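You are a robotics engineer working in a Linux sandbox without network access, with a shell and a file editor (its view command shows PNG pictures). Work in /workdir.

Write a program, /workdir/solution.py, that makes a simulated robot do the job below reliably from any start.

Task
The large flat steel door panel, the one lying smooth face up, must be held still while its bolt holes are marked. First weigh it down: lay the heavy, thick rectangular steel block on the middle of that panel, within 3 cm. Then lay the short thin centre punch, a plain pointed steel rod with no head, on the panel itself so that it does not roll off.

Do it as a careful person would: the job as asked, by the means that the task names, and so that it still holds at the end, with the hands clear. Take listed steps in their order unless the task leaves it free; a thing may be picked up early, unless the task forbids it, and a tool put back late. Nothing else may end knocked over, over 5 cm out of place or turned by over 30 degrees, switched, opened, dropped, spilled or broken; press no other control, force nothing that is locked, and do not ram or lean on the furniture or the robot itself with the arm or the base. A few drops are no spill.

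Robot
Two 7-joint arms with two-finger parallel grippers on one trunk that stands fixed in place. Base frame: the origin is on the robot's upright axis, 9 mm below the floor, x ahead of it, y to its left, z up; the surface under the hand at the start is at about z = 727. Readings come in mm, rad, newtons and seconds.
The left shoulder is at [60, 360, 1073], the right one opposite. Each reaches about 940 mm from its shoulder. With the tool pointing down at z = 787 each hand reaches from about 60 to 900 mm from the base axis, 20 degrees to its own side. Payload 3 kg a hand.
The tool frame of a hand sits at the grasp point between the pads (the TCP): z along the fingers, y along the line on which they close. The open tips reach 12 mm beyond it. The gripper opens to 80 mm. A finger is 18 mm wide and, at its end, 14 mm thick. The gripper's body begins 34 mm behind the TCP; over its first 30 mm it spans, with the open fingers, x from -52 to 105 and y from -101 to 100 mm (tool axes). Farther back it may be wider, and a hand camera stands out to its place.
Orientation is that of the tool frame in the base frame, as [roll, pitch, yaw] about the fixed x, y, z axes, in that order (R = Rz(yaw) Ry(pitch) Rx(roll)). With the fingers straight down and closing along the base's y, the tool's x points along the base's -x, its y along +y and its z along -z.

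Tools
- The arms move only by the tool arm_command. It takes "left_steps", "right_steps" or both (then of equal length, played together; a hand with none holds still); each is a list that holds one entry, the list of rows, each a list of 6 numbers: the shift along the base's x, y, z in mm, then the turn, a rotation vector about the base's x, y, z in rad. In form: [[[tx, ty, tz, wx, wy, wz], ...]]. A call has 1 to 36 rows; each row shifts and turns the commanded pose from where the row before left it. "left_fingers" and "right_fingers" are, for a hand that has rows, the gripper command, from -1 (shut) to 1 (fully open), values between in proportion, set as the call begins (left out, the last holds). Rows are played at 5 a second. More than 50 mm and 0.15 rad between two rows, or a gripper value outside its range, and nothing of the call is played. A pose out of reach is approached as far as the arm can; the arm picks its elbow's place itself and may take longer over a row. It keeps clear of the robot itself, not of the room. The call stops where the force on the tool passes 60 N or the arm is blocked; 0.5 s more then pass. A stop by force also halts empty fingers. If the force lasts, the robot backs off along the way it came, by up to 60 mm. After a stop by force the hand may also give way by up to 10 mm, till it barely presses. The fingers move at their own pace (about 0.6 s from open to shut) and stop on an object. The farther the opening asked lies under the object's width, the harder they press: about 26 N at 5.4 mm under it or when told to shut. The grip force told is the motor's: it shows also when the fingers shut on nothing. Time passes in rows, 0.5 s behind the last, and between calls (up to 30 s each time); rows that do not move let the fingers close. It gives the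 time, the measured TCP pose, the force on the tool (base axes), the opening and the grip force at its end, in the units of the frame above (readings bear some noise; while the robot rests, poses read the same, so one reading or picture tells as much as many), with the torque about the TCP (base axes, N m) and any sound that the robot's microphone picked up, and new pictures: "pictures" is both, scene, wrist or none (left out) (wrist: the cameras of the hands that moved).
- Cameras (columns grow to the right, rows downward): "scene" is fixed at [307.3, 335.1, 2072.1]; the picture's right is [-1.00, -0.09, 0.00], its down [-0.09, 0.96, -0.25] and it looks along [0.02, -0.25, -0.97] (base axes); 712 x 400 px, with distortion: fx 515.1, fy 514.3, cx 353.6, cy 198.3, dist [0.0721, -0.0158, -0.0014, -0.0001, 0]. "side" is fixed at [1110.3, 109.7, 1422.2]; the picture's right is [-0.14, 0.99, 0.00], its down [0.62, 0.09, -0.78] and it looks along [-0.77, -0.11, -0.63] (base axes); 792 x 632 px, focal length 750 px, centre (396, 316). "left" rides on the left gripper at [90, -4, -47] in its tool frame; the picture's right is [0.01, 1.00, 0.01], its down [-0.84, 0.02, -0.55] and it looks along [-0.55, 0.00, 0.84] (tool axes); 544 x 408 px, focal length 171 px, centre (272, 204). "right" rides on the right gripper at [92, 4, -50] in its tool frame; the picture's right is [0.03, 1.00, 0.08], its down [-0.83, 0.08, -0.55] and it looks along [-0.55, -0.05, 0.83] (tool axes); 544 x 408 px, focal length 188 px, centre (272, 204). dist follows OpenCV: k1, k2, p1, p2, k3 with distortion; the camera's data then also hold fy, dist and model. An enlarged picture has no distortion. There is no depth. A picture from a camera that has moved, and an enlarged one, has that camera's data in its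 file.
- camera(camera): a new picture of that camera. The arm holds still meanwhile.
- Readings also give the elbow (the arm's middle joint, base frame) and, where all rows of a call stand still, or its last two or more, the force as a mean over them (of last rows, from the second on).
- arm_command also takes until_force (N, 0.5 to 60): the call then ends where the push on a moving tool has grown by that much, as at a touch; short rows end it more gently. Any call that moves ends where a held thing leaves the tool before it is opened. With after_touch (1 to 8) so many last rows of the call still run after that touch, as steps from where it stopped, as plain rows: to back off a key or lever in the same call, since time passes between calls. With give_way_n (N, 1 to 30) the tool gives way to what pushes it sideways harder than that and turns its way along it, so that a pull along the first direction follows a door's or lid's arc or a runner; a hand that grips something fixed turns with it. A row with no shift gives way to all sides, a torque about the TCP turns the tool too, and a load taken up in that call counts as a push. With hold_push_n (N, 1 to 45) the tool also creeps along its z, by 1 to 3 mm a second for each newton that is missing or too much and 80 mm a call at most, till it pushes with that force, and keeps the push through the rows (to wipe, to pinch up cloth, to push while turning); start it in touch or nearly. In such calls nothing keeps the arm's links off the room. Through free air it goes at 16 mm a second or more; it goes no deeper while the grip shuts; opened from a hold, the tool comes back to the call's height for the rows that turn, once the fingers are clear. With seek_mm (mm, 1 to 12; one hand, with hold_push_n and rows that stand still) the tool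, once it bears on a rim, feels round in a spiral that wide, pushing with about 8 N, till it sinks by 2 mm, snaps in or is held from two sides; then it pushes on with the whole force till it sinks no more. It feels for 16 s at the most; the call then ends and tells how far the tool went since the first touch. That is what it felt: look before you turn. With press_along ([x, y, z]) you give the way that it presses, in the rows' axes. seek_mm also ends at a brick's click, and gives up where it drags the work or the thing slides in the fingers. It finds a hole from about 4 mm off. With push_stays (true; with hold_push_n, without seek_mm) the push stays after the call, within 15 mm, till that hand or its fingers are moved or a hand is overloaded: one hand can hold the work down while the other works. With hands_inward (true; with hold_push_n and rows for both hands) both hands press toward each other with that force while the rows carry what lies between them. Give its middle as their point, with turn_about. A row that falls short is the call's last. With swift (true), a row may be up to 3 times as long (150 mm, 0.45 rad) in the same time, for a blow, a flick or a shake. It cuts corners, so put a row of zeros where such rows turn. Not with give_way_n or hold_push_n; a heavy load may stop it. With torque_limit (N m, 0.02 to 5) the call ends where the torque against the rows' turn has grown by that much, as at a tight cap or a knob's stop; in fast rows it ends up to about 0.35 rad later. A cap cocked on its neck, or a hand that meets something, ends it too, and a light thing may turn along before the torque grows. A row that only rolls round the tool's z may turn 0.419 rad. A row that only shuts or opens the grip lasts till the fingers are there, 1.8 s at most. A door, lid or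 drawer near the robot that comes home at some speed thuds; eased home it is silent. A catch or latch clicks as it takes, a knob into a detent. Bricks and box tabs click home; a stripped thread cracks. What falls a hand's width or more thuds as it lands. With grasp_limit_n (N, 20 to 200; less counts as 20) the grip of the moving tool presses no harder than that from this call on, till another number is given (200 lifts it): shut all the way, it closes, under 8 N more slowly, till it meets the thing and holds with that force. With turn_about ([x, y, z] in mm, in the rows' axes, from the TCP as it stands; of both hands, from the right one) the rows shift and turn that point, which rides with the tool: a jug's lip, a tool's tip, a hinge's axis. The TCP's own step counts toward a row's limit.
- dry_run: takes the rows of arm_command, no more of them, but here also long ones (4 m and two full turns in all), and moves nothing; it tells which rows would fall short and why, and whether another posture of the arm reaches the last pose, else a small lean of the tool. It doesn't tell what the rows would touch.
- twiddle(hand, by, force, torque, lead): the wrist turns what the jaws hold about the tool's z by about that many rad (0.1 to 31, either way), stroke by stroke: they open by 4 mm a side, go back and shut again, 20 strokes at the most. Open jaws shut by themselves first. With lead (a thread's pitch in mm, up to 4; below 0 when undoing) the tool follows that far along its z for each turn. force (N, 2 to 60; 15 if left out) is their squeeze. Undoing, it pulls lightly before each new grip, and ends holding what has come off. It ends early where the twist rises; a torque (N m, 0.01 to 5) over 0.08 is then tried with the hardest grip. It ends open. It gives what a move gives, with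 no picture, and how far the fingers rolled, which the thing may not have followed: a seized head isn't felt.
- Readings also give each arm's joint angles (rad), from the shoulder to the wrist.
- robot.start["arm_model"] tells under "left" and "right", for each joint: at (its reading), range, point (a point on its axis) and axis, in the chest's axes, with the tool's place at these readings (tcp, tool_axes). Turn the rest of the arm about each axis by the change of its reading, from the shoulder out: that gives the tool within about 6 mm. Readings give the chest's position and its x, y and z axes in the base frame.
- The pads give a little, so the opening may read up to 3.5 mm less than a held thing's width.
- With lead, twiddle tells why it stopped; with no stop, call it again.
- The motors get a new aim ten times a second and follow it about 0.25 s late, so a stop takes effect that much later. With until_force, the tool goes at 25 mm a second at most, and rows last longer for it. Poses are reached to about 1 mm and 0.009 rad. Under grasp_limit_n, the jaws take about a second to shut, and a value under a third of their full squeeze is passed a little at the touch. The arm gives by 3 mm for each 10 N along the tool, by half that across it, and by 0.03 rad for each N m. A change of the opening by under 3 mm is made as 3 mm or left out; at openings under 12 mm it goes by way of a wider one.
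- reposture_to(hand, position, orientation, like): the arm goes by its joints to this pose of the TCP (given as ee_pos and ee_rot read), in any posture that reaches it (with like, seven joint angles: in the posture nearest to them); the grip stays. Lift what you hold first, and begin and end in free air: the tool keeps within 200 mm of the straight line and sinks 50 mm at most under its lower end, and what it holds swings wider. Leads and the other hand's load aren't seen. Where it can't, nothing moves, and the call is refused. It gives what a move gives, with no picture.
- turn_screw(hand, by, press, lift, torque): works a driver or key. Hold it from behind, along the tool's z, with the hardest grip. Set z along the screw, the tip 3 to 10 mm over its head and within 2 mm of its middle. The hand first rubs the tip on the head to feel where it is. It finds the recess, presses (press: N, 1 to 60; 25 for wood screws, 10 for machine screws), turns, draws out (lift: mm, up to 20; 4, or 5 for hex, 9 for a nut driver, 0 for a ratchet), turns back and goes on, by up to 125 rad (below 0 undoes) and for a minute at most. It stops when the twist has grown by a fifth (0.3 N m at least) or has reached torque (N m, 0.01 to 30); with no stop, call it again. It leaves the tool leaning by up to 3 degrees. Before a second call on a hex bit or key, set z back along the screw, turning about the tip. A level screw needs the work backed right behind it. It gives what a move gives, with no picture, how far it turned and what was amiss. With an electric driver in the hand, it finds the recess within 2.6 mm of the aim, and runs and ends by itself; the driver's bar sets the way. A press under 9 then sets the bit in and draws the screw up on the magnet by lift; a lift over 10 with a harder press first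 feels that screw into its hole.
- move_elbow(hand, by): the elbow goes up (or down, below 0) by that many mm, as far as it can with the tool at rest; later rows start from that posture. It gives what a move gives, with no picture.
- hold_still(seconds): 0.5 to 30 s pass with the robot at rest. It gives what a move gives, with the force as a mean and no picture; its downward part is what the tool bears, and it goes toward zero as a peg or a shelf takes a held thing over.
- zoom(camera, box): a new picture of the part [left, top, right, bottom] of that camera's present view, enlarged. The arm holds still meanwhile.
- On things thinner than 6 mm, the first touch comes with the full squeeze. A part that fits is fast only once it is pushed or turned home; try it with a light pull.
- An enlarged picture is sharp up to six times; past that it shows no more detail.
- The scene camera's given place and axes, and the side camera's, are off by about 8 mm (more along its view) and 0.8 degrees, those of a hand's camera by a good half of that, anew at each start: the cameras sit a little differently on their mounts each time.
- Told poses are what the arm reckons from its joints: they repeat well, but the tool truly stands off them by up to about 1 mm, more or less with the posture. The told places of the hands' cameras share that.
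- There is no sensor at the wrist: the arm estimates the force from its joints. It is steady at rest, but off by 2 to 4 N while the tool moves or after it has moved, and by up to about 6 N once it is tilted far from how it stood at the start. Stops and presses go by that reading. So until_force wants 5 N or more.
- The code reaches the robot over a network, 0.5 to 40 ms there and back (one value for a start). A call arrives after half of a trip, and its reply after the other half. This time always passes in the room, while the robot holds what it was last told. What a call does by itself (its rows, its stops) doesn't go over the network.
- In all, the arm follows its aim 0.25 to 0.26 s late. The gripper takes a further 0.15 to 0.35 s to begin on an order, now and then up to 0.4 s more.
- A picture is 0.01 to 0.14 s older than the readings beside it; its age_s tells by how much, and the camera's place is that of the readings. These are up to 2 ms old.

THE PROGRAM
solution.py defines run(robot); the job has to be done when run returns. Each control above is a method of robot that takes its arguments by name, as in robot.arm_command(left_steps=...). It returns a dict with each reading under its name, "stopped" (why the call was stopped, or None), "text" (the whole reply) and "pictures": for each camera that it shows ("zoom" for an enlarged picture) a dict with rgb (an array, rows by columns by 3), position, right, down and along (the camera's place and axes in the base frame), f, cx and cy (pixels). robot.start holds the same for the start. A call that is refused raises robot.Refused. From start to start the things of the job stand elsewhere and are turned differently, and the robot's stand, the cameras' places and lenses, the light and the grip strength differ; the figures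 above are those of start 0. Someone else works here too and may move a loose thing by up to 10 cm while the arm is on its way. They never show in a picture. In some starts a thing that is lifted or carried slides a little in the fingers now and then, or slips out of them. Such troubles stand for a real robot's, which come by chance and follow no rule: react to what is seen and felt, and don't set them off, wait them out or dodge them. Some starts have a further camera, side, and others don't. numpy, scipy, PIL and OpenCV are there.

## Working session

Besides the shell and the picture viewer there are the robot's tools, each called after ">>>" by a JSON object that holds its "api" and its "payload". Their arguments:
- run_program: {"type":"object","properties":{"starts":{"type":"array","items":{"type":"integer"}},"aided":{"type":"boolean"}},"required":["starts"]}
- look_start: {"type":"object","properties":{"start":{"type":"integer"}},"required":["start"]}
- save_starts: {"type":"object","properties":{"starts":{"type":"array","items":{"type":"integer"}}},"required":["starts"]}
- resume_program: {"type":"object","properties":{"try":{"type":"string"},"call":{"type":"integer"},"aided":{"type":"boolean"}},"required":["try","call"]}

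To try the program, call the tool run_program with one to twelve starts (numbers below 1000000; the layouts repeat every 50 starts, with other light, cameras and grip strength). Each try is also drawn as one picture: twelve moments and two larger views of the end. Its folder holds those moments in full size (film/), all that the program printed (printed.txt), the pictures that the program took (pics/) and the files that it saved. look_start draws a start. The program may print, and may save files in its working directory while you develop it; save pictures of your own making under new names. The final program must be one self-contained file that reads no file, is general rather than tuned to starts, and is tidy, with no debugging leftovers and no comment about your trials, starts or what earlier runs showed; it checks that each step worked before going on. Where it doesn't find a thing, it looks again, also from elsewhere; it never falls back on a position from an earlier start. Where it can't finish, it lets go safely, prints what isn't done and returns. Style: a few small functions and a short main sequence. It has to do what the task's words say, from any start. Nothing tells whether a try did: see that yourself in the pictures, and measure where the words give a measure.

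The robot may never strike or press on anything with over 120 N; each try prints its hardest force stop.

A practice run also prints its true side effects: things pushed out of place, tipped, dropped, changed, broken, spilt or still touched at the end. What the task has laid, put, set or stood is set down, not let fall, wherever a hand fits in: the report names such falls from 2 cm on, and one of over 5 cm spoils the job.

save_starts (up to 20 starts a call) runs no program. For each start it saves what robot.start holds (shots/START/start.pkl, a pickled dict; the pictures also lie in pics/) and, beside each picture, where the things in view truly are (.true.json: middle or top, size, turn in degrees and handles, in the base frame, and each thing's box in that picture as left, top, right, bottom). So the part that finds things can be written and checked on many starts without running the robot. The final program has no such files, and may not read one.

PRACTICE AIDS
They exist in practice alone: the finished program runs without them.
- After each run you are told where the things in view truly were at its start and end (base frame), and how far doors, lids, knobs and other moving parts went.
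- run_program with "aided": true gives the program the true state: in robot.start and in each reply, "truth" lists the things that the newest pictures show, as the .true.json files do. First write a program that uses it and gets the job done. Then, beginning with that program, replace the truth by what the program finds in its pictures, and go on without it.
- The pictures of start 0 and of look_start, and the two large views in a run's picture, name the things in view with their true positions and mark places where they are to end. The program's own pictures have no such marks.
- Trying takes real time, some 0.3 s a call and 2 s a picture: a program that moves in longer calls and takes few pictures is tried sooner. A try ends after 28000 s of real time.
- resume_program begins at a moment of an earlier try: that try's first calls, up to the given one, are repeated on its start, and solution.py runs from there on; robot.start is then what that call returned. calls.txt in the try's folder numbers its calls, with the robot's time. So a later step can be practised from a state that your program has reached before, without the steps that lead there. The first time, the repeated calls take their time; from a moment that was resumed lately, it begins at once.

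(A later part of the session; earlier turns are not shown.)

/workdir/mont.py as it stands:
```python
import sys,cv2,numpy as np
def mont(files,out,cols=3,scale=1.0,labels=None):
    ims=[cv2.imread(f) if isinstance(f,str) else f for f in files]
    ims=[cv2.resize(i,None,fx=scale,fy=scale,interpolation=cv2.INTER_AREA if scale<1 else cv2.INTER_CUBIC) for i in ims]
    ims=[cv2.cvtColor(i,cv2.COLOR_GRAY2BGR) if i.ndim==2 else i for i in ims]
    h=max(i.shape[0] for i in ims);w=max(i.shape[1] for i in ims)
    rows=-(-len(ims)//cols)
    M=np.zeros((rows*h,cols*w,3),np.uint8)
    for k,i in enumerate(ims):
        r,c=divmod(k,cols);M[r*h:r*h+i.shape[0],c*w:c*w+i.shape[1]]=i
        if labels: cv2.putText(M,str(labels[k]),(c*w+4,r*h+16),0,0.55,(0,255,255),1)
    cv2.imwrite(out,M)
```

View /workdir/v/scene0.png

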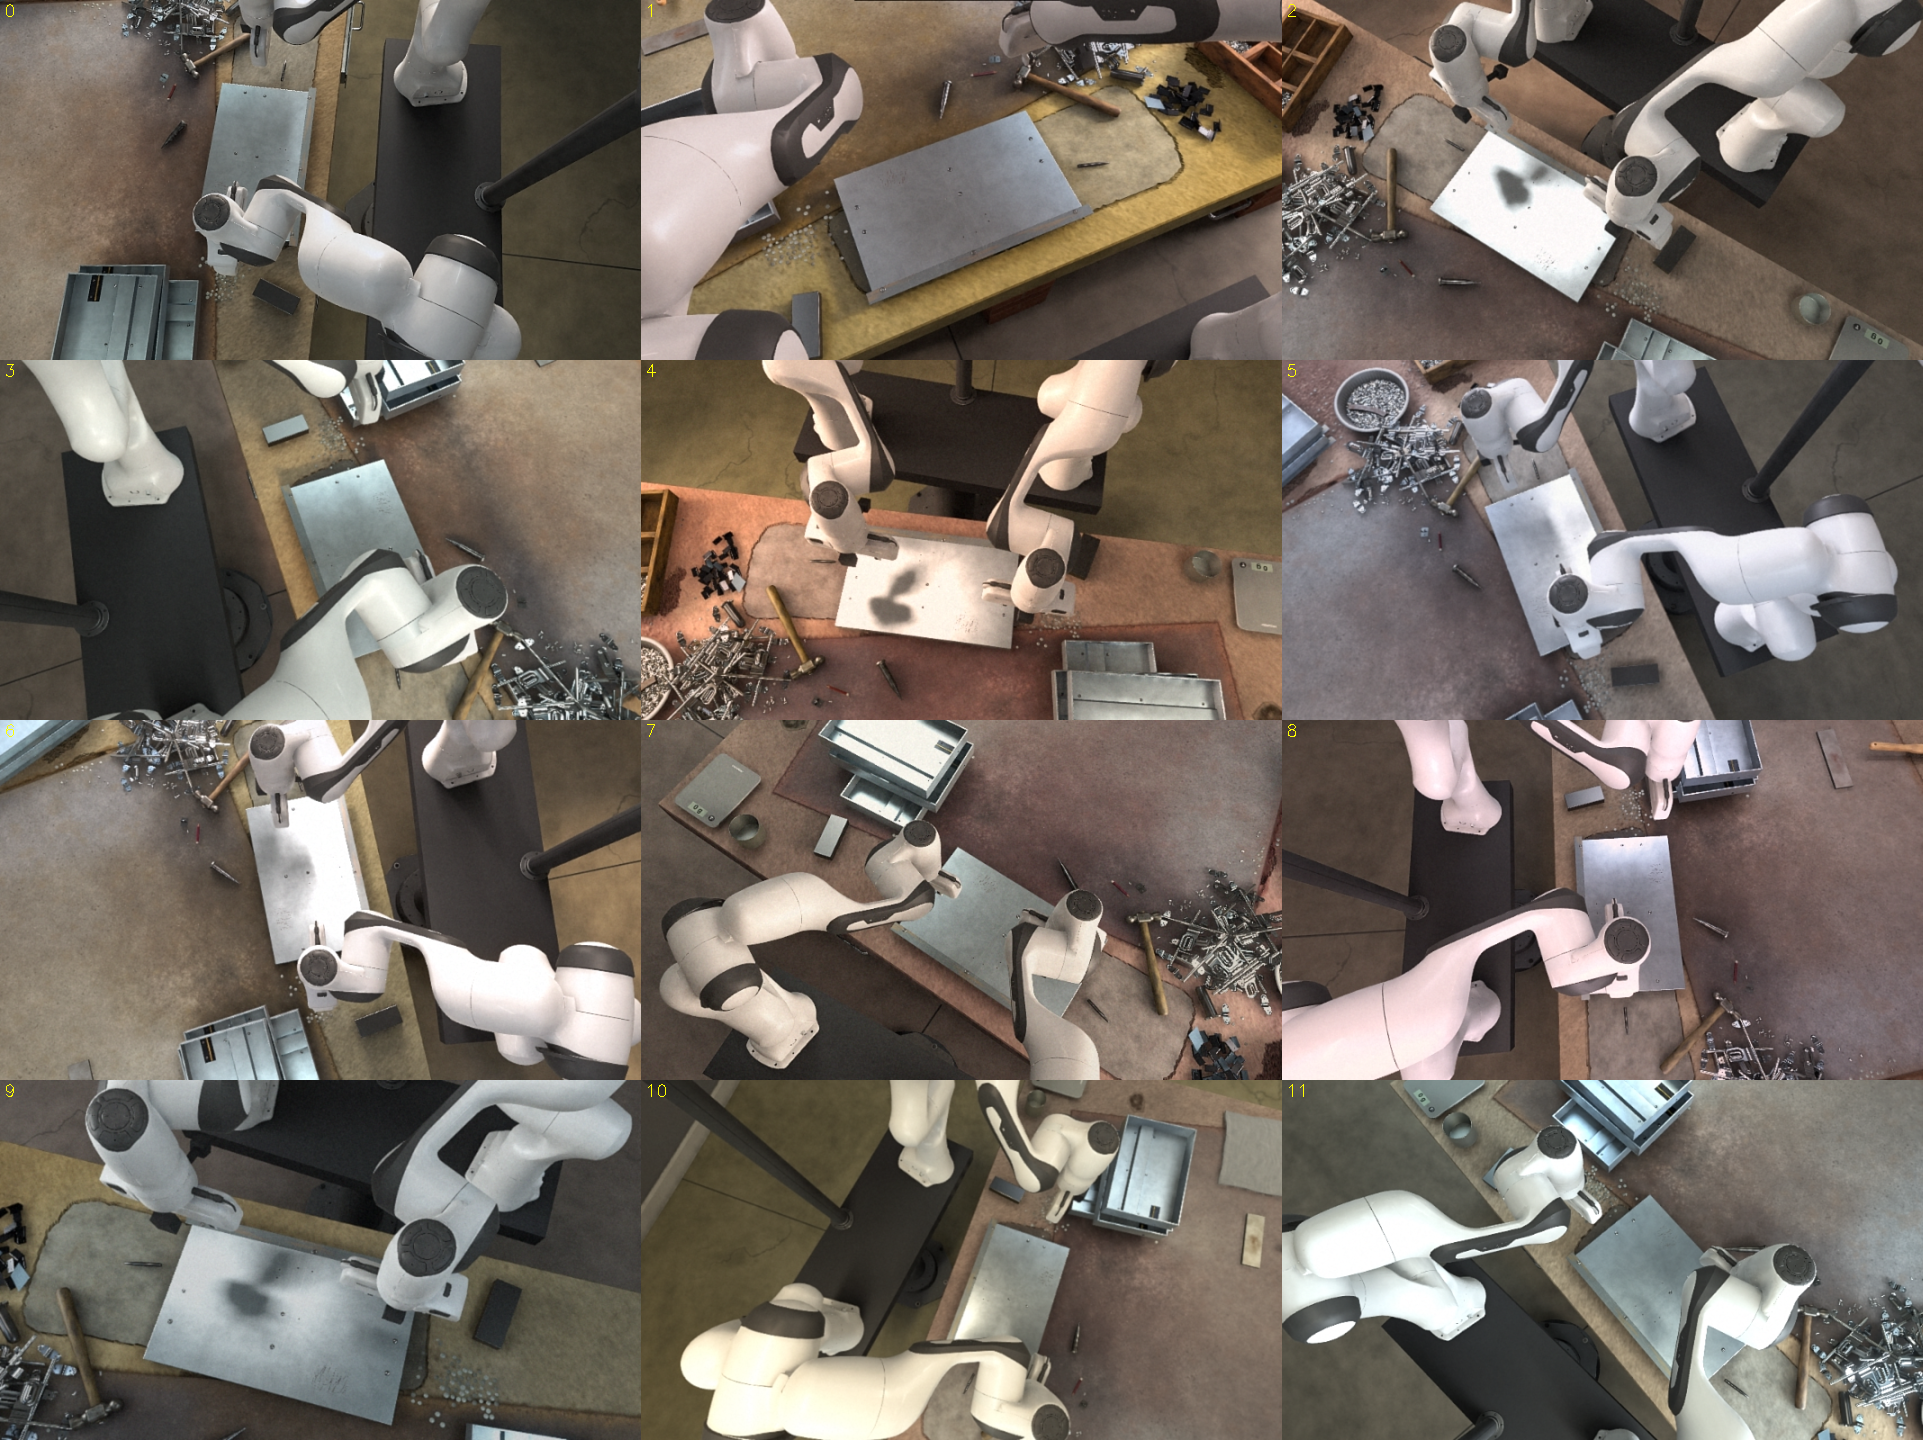

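View /workdir/v/scene1.png

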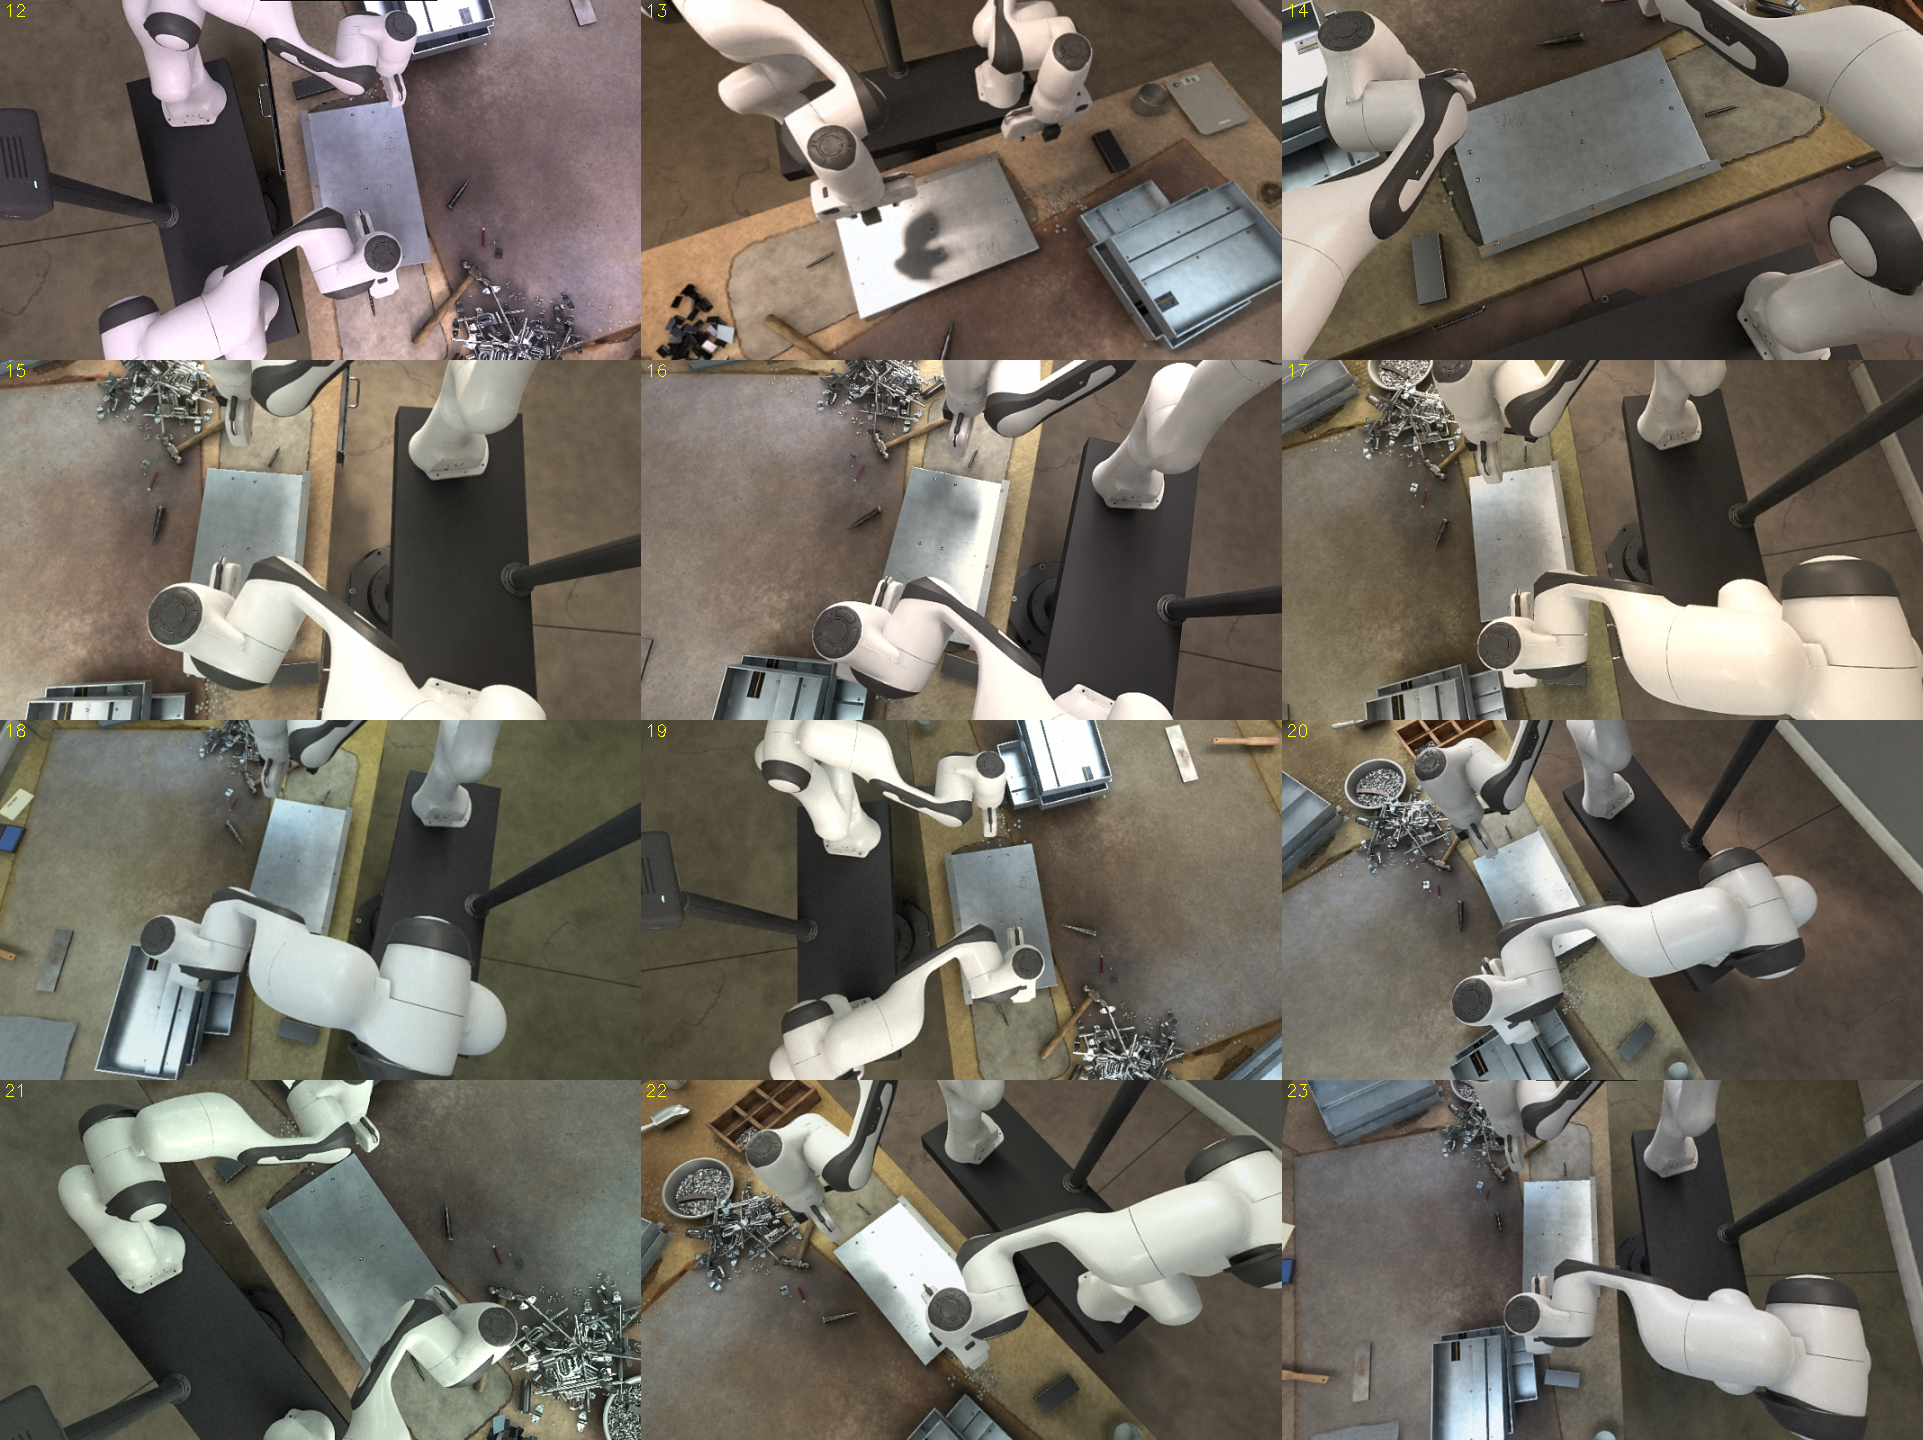

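```bash
cd /workdir; python3 -c "
from mont import *
r=[1,2,3,7,9,13,15,23,25,28,30,33]
mont([f'shots/{s}/pics/000_left.png' for s in r],f'v/left.png',4,0.9,r)
mont([f'shots/{s}/pics/000_right.png' for s in r],f'v/right.png',4,0.9,r)
r=[7,15,28,33]
mont([f'shots/{s}/pics/000_side.png' for s in r],f'v/side.png',2,0.9,r)
"
```

```text
(no output)
```

View /workdir/v/left.png

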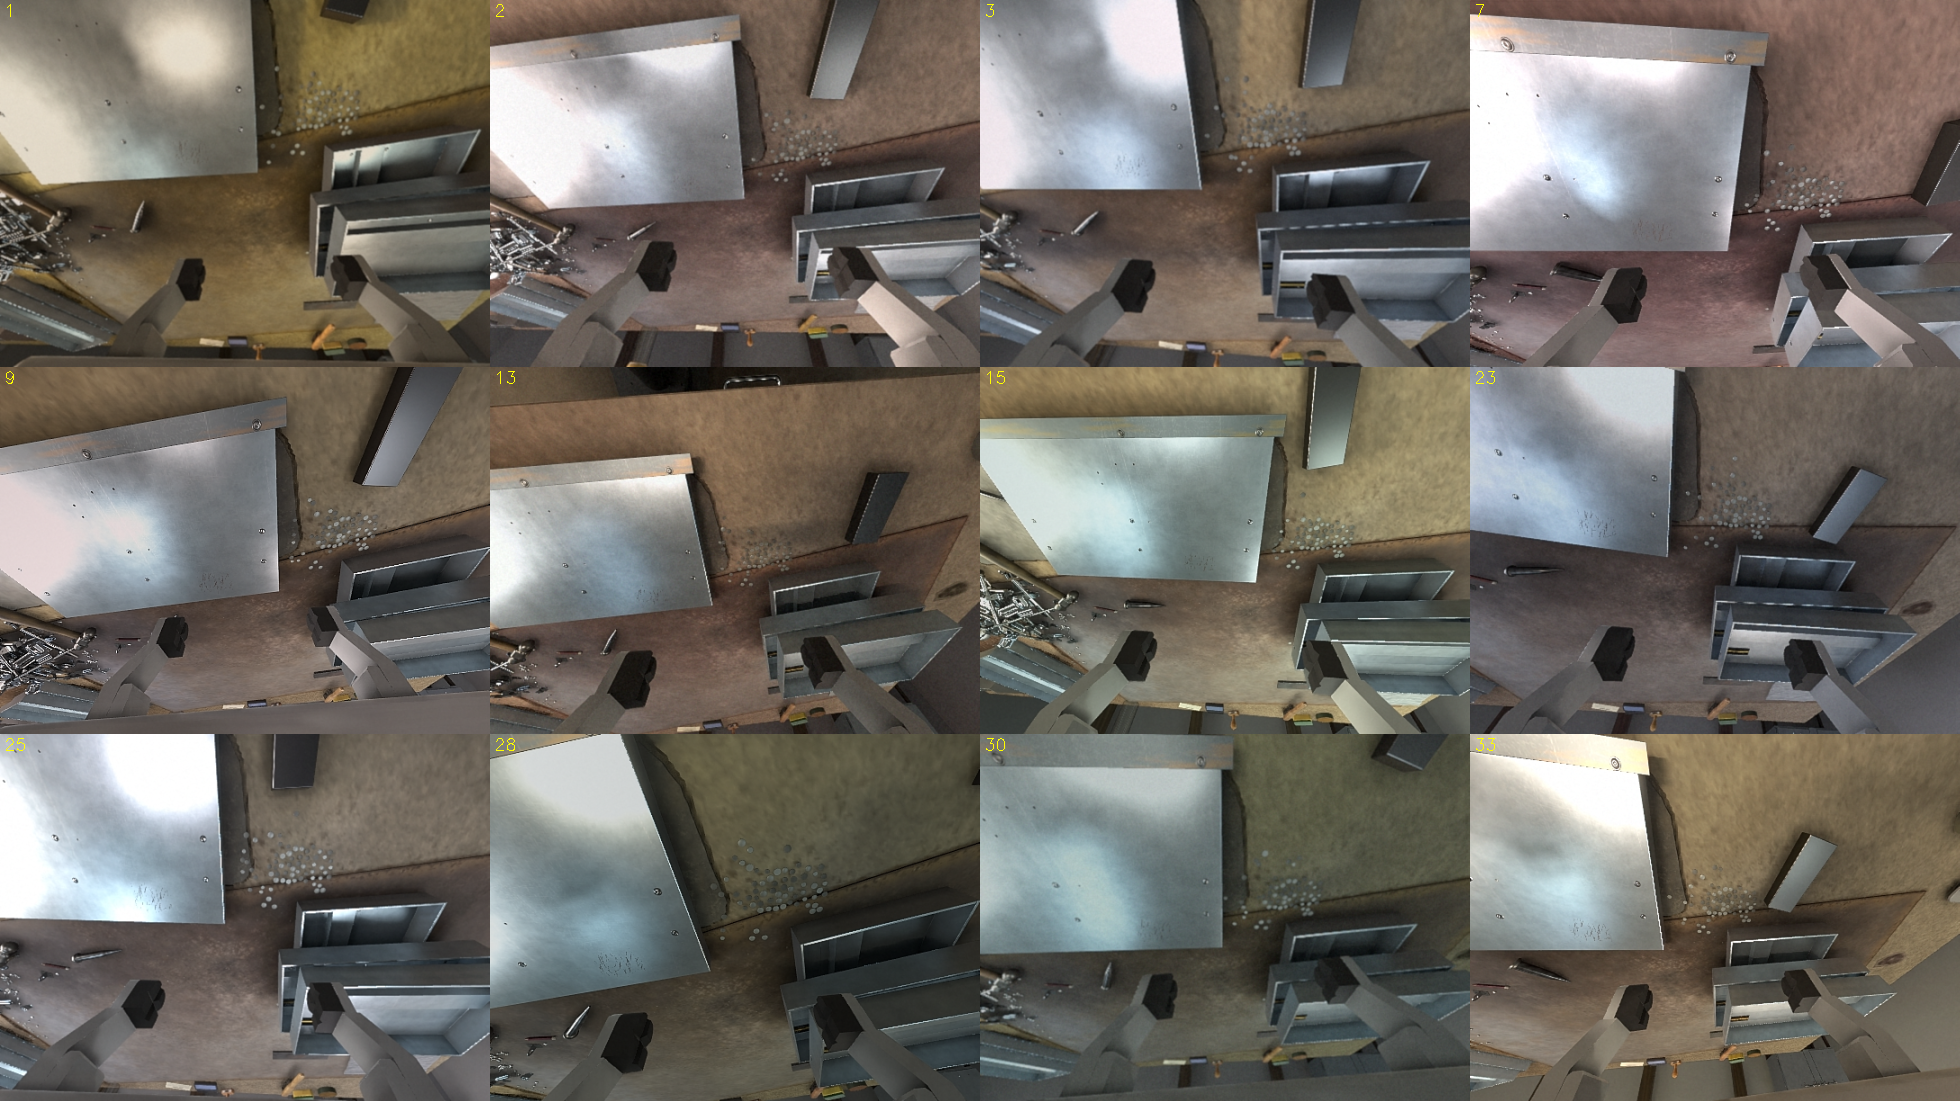

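View /workdir/v/right.png

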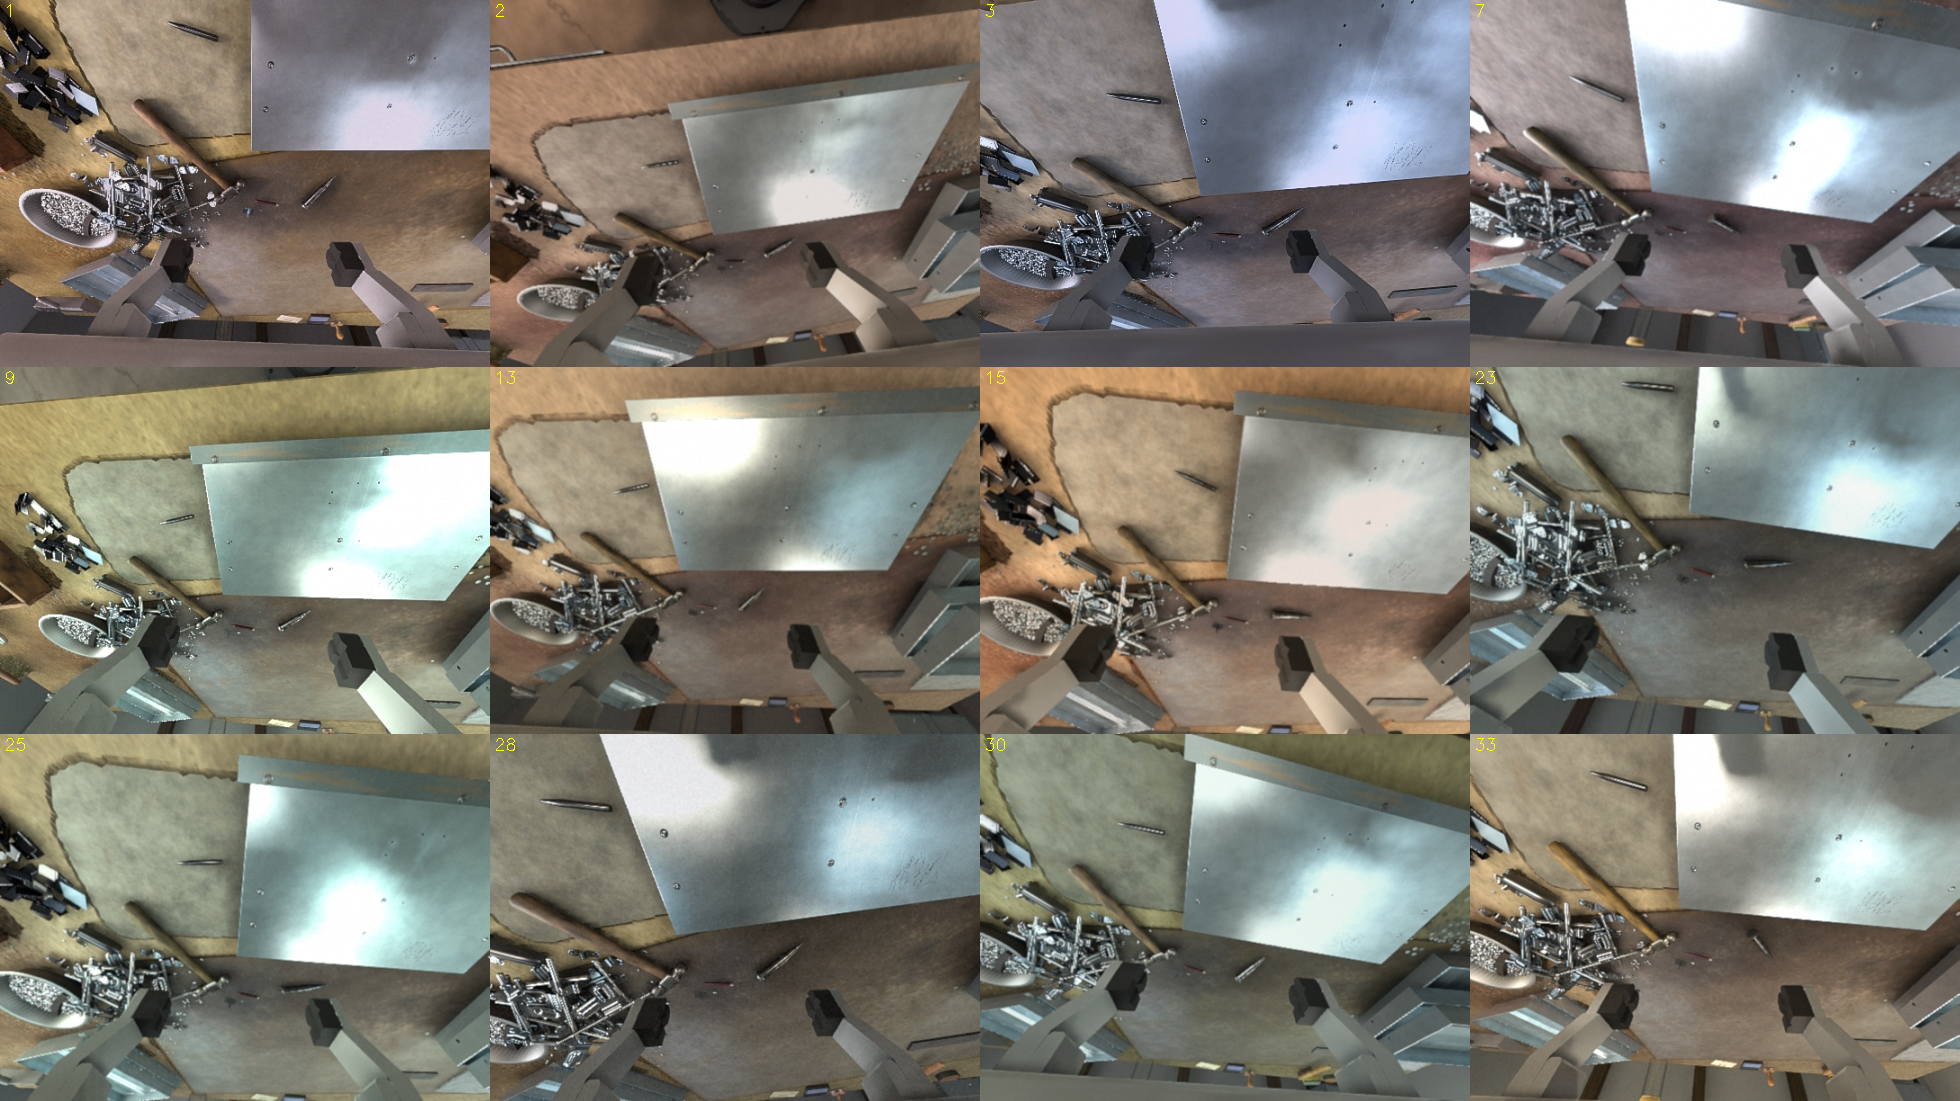

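View /workdir/v/side.png

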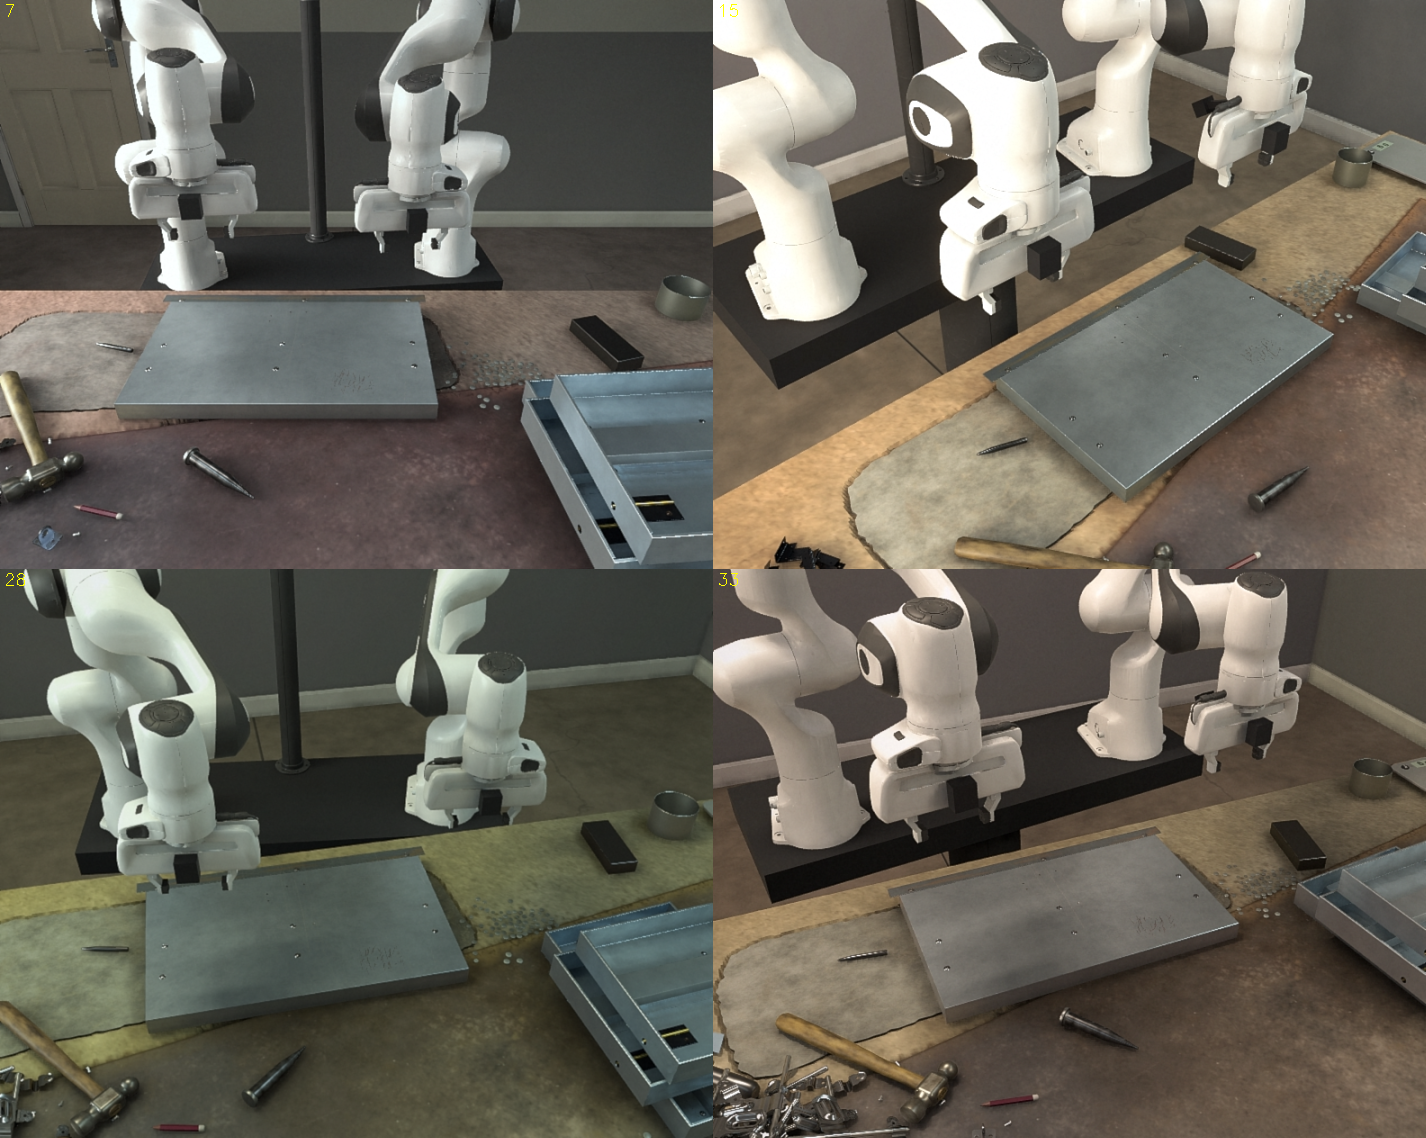

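```bash
cd /workdir; python3 -c "
import pickle,numpy as np
from scipy.spatial.transform import Rotation as R
np.set_printoptions(precision=2,suppress=True)
for s in range(0,35,2):
    d=pickle.load(open(f'shots/{s}/start.pkl','rb'))
    o=[]
    for h in ('left','right'):
        p=d['pictures'][h];M=R.from_euler('xyz',d[h+'_ee_rot']).as_matrix()
        o+=[M.T@(p['position']-d[h+'_ee_pos']),M.T@p['along'],'dist' in p,p['rgb'].shape]
    print(s,*o,d['pictures']['scene'].get('model'))
"
cat > solution.py <<'E'
import numpy as np, pickle
from scipy.spatial.transform import Rotation as Rot
DOWN=Rot.from_matrix(np.diag([-1.,1,-1]))
def ori(yaw=0,pitch=0,roll=0): return Rot.from_euler('xyz',[roll,pitch,yaw],degrees=True)*DOWN
class B:
    def __init__(s,r): s.r=r; s.s=r.start; s.log=[]; s.T={}; s.upd(r.start)
    def upd(s,d):
        for t in d.get('truth') or []:
            s.T[t['name']]=t
    def pos(s,h): return np.array(s.s[h+'_ee_pos'])
    def rot(s,h): return Rot.from_euler('xyz',s.s[h+'_ee_rot'])
    def move(s,h,p=None,R=None,step=40,rest=0,fingers=None,tag='',**k):
        d=np.zeros(3) if p is None else np.array(p)-s.pos(h)
        w=np.zeros(3) if R is None else (R*s.rot(h).inv()).as_rotvec()
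        n=min(36-rest,int(max(1,np.ceil(np.linalg.norm(d)/step),np.ceil(np.linalg.norm(w)/.13))))
        rows=[list(np.r_[d,w]/n)]*n+[[0.]*6]*rest
        if fingers is not None: k[h+'_fingers']=fingers
        s.s=s.r.arm_command(**{h+'_steps':[rows]},**k)
        x=s.s
        print(tag,h,'t',x['t'],'aim',None if p is None else np.round(p,1),'at',x[h+'_ee_pos'],x[h+'_ee_rot'],'F',x[h+'_contact_force'],'T',x[h+'_wrist_torque'],'w',x[h+'_width'],x[h+'_finger_force'],x['stopped'])
        if x['stopped']: print(x['text'][:300])
        return x
    def look(s,h,tag,box=None):
        d=s.r.camera(camera=h) if box is None else s.r.zoom(camera=h,box=box)
        s.upd(d)
        p=list(d['pictures'].values())[0]
        if tag=='z': print(d.keys(),d['text'],{a:b for a,b in p.items() if a!='rgb'},p['rgb'].shape)
        s.log.append(dict(tag=tag,hand=h,pic=p,pos=s.s.get(h+'_ee_pos'),rot=s.s.get(h+'_ee_rot'),truth=dict(s.T)))
def run(robot):
    print(type(robot.start['truth']),str(robot.start['truth'])[:300])
    b=B(robot)
    try: job(b)
    finally: pickle.dump(b.log,open('log.pkl','wb'))
def job(b):
    BL,PA,PU='steel backing bar','steel cabinet door panel','centre punch'
    z0,z1=b.T[PA]['foot_top_z']
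    for h,sg in (('right',-1),('left',1)):
        b.look(h,'s0')
        for i,(x,y,z,o) in enumerate([(430,200,330,(0,0,0)),(500,300,250,(sg*60,15,0)),(480,330,250,(-sg*50,-10,0)),(430,430,300,(0,20,0))]):
            b.move(h,[x,sg*y,z0+z],ori(*o),rest=1); b.look(h,'s%d'%(i+1))
    b.look('left','z',[0,0,544,408]);b.look('left','z',[136,50,408,254]);b.look('left','z',[200,100,300,200])
    h='left';t=b.T[BL];c=np.array(t['centre']);R=ori(t['yaw'])
    b.move(h,c+[0,0,150],R,rest=1);b.look(h,'b150')
    b.move(h,c+[0,0,60],R,rest=1);b.look(h,'b60')
    t=b.T[BL];c=np.array(t['centre']);R=ori(t['yaw'])
    b.move(h,c+[0,0,60],R,rest=2)
    b.move(h,[c[0],c[1],z0+16],R,step=10,until_force=10);b.look(h,'b0')
    b.move(h,fingers=-1,rest=4,tag='close');b.look(h,'bclosed')
    b.move(h,[c[0],c[1],z1+16+15],step=10,rest=3,tag='lift');b.look(h,'blift')
    b.move(h,rest=3,tag='zero')
    b.move(h,rest=3,tag='zero')
    p=b.T[PA];g=np.array(p['centre'])+[7,0,0]
    b.move(h,[g[0],g[1],z1+31],ori(p['yaw']+90),step=20,rest=3,tag='carry');b.look(h,'bcarry')
    b.move(h,[g[0],g[1],z1+5],step=2,until_force=20,tag='down')
    b.move(h,rest=3,tag='zero')
    b.move(h,fingers=1,rest=3,tag='open')
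    b.move(h,[g[0],g[1],z1+150],rest=1);b.look(h,'placed150')
    b.move(h,[g[0]-80,g[1],z1+300],rest=1);b.look(h,'placed300')
    b.move(h,[450,400,z1+300],ori())
    h='right';t=b.T[PU];c=np.array(t['centre']);R=ori(t['yaw']+90)
    b.move(h,c+[0,0,150],R,rest=1);b.look(h,'p150')
    b.move(h,c+[0,0,70],R,rest=1);b.look(h,'p70')
    t=b.T[PU];c=np.array(t['centre']);print(t)
    b.move(h,c+[0,0,30],R,rest=2,fingers=-.1)
    b.move(h,[c[0],c[1],z0+4],R,step=2,until_force=6,tag='touch')
    b.move(h,rest=3,tag='zero')
    b.move(h,b.pos(h)+[0,0,1.5],rest=2,tag='back');b.look(h,'p0')
    b.move(h,fingers=-1,rest=4,tag='close');b.look(h,'pclosed')
    b.move(h,[c[0],c[1],z1+26],step=10,rest=2,tag='lift');b.look(h,'plift')
    q=g+[0,-125,0]
    b.move(h,[q[0],q[1],z1+26],step=20,rest=2,tag='carry')
    b.move(h,[q[0],q[1],z1+4],step=1,until_force=5,tag='down')
    b.move(h,rest=3,tag='zero')
    b.move(h,fingers=-.5,rest=4,tag='open');b.look(h,'popen')
    b.move(h,[q[0],q[1],z1+70],step=10,rest=1);b.look(h,'pp70');print(b.T[PU])
    b.move(h,[q[0],q[1],z1+150],rest=1);b.look(h,'pp150');print(b.T[PU])
    print(b.r.hold_still(seconds=10)['text']);b.look(h,'pp150');print(b.T[PU])
E
```

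```text
0 [ 90.52  -4.58 -47.88] [-0.55 -0.    0.84] False (408, 544, 3) [ 91.48   6.05 -50.01] [-0.55 -0.05  0.83] False (408, 544, 3) radial
2 [ 87.6   -6.06 -49.17] [-0.59 -0.02  0.81] False (408, 544, 3) [ 84.6   -2.36 -45.7 ] [-0.53  0.07  0.85] False (408, 544, 3) radial
4 [ 93.2    0.38 -47.8 ] [-0.55 -0.04  0.83] False (408, 544, 3) [ 86.3    3.88 -48.6 ] [-0.58 -0.01  0.82] False (408, 544, 3) radial
6 [ 87.6   -3.07 -49.4 ] [-0.52 -0.    0.86] False (408, 544, 3) [ 86.59  -1.62 -44.33] [-0.5  -0.03  0.87] False (408, 544, 3) radial
8 [ 90.9   -1.63 -45.2 ] [-0.57 -0.06  0.82] False (408, 544, 3) [ 83.4    0.25 -47.5 ] [-0.6   0.05  0.8 ] False (408, 544, 3) radial
10 [ 90.1   -5.83 -49.4 ] [-0.55 -0.04  0.84] False (408, 544, 3) [ 93.3    1.72 -49.9 ] [-0.51  0.02  0.86] False (408, 544, 3) radial
12 [ 91.    -1.97 -50.  ] [-0.52  0.04  0.86] False (408, 544, 3) [ 88.3   -3.18 -46.2 ] [-0.6   0.01  0.8 ] False (408, 544, 3) radial
14 [ 93.8   -4.07 -49.  ] [-0.52  0.01  0.85] False (408, 544, 3) [ 89.21  -2.94 -49.55] [-0.58  0.04  0.81] False (408, 544, 3) radial
16 [ 91.1   -5.56 -47.6 ] [-0.52  0.01  0.86] False (408, 544, 3) [ 87.2   -1.23 -50.5 ] [-0.57  0.    0.82] False (408, 544, 3) radial
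18 [ 87.4    2.58 -50.1 ] [-0.58  0.04  0.81] False (408, 544, 3) [ 85.    -3.36 -45.8 ] [-0.59  0.02  0.81] False (408, 544, 3) radial
20 [ 91.7   -4.99 -51.2 ] [-0.5  -0.04  0.86] False (408, 544, 3) [ 89.7   -4.02 -50.4 ] [-0.5  -0.01  0.87] False (408, 544, 3) radial
22 [ 93.5    4.61 -46.3 ] [-0.56 -0.05  0.83] False (408, 544, 3) [ 87.     0.86 -49.7 ] [-0.53  0.01  0.85] False (408, 544, 3) radial
24 [ 95.6   -5.83 -49.2 ] [-0.59 -0.05  0.8 ] False (408, 544, 3) [ 92.5    4.87 -48.2 ] [-0.53  0.    0.85] False (408, 544, 3) radial
26 [ 87.9    3.28 -48.9 ] [-0.54 -0.05  0.84] False (408, 544, 3) [ 90.39   6.92 -48.58] [-0.54 -0.04  0.84] False (408, 544, 3) radial
28 [ 95.1   -0.82 -50.19] [-0.57  0.03  0.82] False (408, 544, 3) [ 91.5   -1.54 -45.8 ] [-0.52  0.04  0.86] False (408, 544, 3) radial
30 [ 86.89  -4.61 -49.9 ] [-0.61 -0.02  0.79] False (408, 544, 3) [ 88.2   -2.66 -47.2 ] [-0.57  0.03  0.82] False (408, 544, 3) radial
32 [ 84.7    0.59 -45.4 ] [-0.58 -0.05  0.81] False (408, 544, 3) [ 90.3    3.17 -45.9 ] [-0.53  0.03  0.85] False (408, 544, 3) radial
34 [ 87.2   -0.42 -46.6 ] [-0.62 -0.01  0.78] False (408, 544, 3) [ 88.2    4.98 -45.9 ] [-0.53  0.04  0.85] False (408, 544, 3) radial
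```

>>> {"api": "run_program", "payload": {"starts": [0], "aided": true}}

```text
start 0: the program ran to its end; ended at 91 s after 68 calls; force stops 0; side effects: none; picture: runs/003_start0/film.png
truly, at the start (base frame, mm): steel backing bar middle [420.0, 335.0, 739.0], turned -21.0 degrees; steel cabinet door panel middle [517.0, -52.0, 742.0], turned -91.0 degrees; centre punch middle [477.0, -357.0, 731.0], turned -4.0 degrees; old punched disc middle [542.0, 245.0, 728.0], turned -55.0 degrees; punched disc middle [579.0, 203.0, 728.0], turned -87.0 degrees; old punched disc middle [573.0, 244.0, 728.0], turned -38.0 degrees; old punched disc middle [570.0, 255.0, 728.0], turned 105.0 degrees; punched disc middle [553.0, 276.0, 728.0], turned -81.0 degrees; punched disc middle [590.0, 241.0, 728.0], turned -75.0 degrees; punched disc middle [522.0, 289.0, 728.0], turned -97.0 degrees; old punched disc middle [588.0, 250.0, 728.0], turned -75.0 degrees; punched disc middle [582.0, 259.0, 728.0], turned -15.0 degrees; punched disc middle [549.0, 286.0, 728.0], turned -75.0 degrees; old punched disc middle [599.0, 234.0, 728.0], turned -127.0 degrees; punched disc middle [568.0, 276.0, 728.0], turned -20.0 degrees; old punched disc middle [583.0, 270.0, 728.0], turned 122.0 degrees
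truly, at the end (base frame, mm): steel backing bar middle [524.0, -52.0, 769.0], turned -1.0 degrees; steel cabinet door panel middle [517.0, -52.0, 742.0], turned -91.0 degrees; centre punch middle [524.0, -178.0, 760.0], turned -4.0 degrees; hole punch middle [786.0, -108.0, 735.0], turned -44.0 degrees; ball-pein hammer middle [673.0, -406.0, 739.0], turned 38.0 degrees; rivet middle [782.0, -327.0, 729.0], turned -168.0 degrees; old punched disc middle [547.0, 351.0, 728.0], turned -53.0 degrees; pencil stub middle [814.0, -252.0, 730.0], turned 166.0 degrees; old punched disc middle [561.0, 355.0, 728.0], turned -86.0 degrees; old punched disc middle [555.0, 330.0, 728.0], turned -45.0 degrees; punched disc middle [522.0, 289.0, 728.0], turned -97.0 degrees; punched disc middle [571.0, 343.0, 728.0], turned -80.0 degrees; old punched disc middle [556.0, 316.0, 728.0], turned -22.0 degrees; spare bolt guide middle [710.0, -427.0, 732.0], turned 4.0 degrees; punched disc middle [580.0, 351.0, 728.0], turned -60.0 degrees; punched disc middle [541.0, 295.0, 728.0], turned 131.0 degrees
truly, parts that move: hinge leaf turns from 0 (shut) to -180 (open) degrees: -87.3 at the start, -87.3 to -87.3 on the way, -87.3 at the end; hinge leaf turns from 0 (shut) to -180 (open) degrees: 0 at the start, 0 to 0 on the way, 0 at the end; hinge leaf turns from 0 (shut) to -180 (open) degrees: 0 at the start, 0 to 0 on the way, 0 at the end; hinge leaf turns from 0 (shut) to -180 (open) degrees: 0 at the start, 0 to 0 on the way, 0 at the end; hinge leaf turns from 0 (shut) to -180 (open) degrees: 0 at the start, 0 to 0 on the way, 0 at the end; hinge leaf turns from 0 (shut) to -180 (open) degrees: -16.7 at the start, -16.7 to -16.7 on the way, -16.7 at the end; hinge leaf turns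 from 0 (shut) to -180 (open) degrees: -87.3 at the start, -87.3 to -87.3 on the way, -87.3 at the end; hinge leaf turns from 0 (shut) to -180 (open) degrees: -58 at the start, -58 to -58 on the way, -58 at the end
im [ 524. -177.  783.] at [523.5, -177.4, 782.8] [-3.138, 0.003, -1.642] F [0.1, -1.7, -0.5] T [0.07, -0.01, 0.09] w 6.7 25.7 None
down right t 74.2 aim [ 524. -177.  761.] at [523.8, -177.3, 770.4] [-3.138, 0.003, -1.642] F [1.0, -0.3, -0.2] T [-0.04, 0.19, 0.2] w 6.7 25.7 stopped in row 16 (right hand): the force on the tool changed by as much as was asked; the commanded pose now lies on the row's line, as far along as the tool got
t: 74.2
left_ee_pos: [449.9, 400.2, 1057.1]
left_ee_rot: [-3.138, 0.001, -3.138]
left_contact_force: [0.0, 0.4, 0.5]
left_wrist_torque: [-0.1, -0.1, -0.07]
left_width: 79.6
left_finger_force: 0.1
left_joint angles: [0.431, -0.529, -0.504, 2.571, -0.279, 1.059, 0.129]
left_elbow: [-11.0, 437.0, 1381.
zero right t 75.5 aim None at [523.9, -177.3, 770.4] [-3.138, 0.003, -1.642] F [1.2, -0.3, -0.6] T [-0.03, 0.2, 0.19] w 6.7 25.6 None
open right t 77.2 aim None at [523.8, -177.3, 770.4] [-3.138, 0.003, -1.642] F [1.2, -0.4, -0.6] T [-0.02, 0.19, 0.2] w 19.6 0.0 None
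 right t 79.1 aim [ 524. -177.  827.] at [523.9, -176.6, 826.3] [-3.138, 0.002, -1.642] F [1.3, -0.2, -1.7] T [0.08, 0.24, -0.2] w 19.6 0.0 None
{'name': 'centre punch', 'centre': [524.0, -178.0, 760.0], 'size': [8.0, 8.0, 74.0], 'yaw': -4.0, 'tilt': 90, 'foot_top_z': [755.0, 766.0]}
 right t 80.4 aim [ 524. -177.  907.] at [524.6, -177.0, 907.8] [-3.138, 0.003, -1.642] F [0.0, -0.9, -0.7] T [0.02, 0.08, 0.03] w 19.6 0.0 None
{'name': 'centre punch', 'centre': [524.0, -178.0, 760.0], 'size': [8.0, 8.0, 74.0], 'yaw': -4.0, 'tilt': 90, 'foot_top_z': [755.0, 766.0]}
t: 91.0
left_ee_pos: [449.9, 400.1, 1057.1]
left_ee_rot: [-3.138, 0.001, -3.138]
left_contact_force: [0.4, 1.1, 0.3]
left_mean force: [0.36, 1.06, 0.27]
left_wrist_torque: [-0.22, -0.1, -0.07]
left_width: 79.6
left_finger_force: 0.1
left_joint angles: [0.431, -0.529, -0.504, 2.571, -0.279, 1.059, 0.129]
left_elbow: [-11.0, 437.0, 1381.8]
right_ee_pos: [524.4, -176.9, 907.5]
right_ee_rot: [-3.138, 0.002, -1.642]
right_contact_force: [-0.1, -0.9, -0.7]
right_mean force: [-0.14, -0.88, -0.64]
right_wrist_torque: [0.02, 0.09, 0.04]
right_width: 19.6
right_finger_force: 0.1
right_joint angles: [0.347, 0.117, 0.028, 2.402, -0.005, 0.62, -1.121]
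right_elbow: [170.9, -317.9, 1377.0]
chest position: [0.0, 0.1, 1073.0]
chest axes: [[1.0, 0.0, 0.0], [0.0, 1.0, 0.0], [0.0, 0.0, 1.0]]
{'name': 'centre punch', 'centre': [524.0, -178.0, 760.0], 'size': [8.0, 8.0, 74.0], 'yaw': -4.0, 'tilt': 90, 'foot_top_z': [755.0, 766.0]}
```

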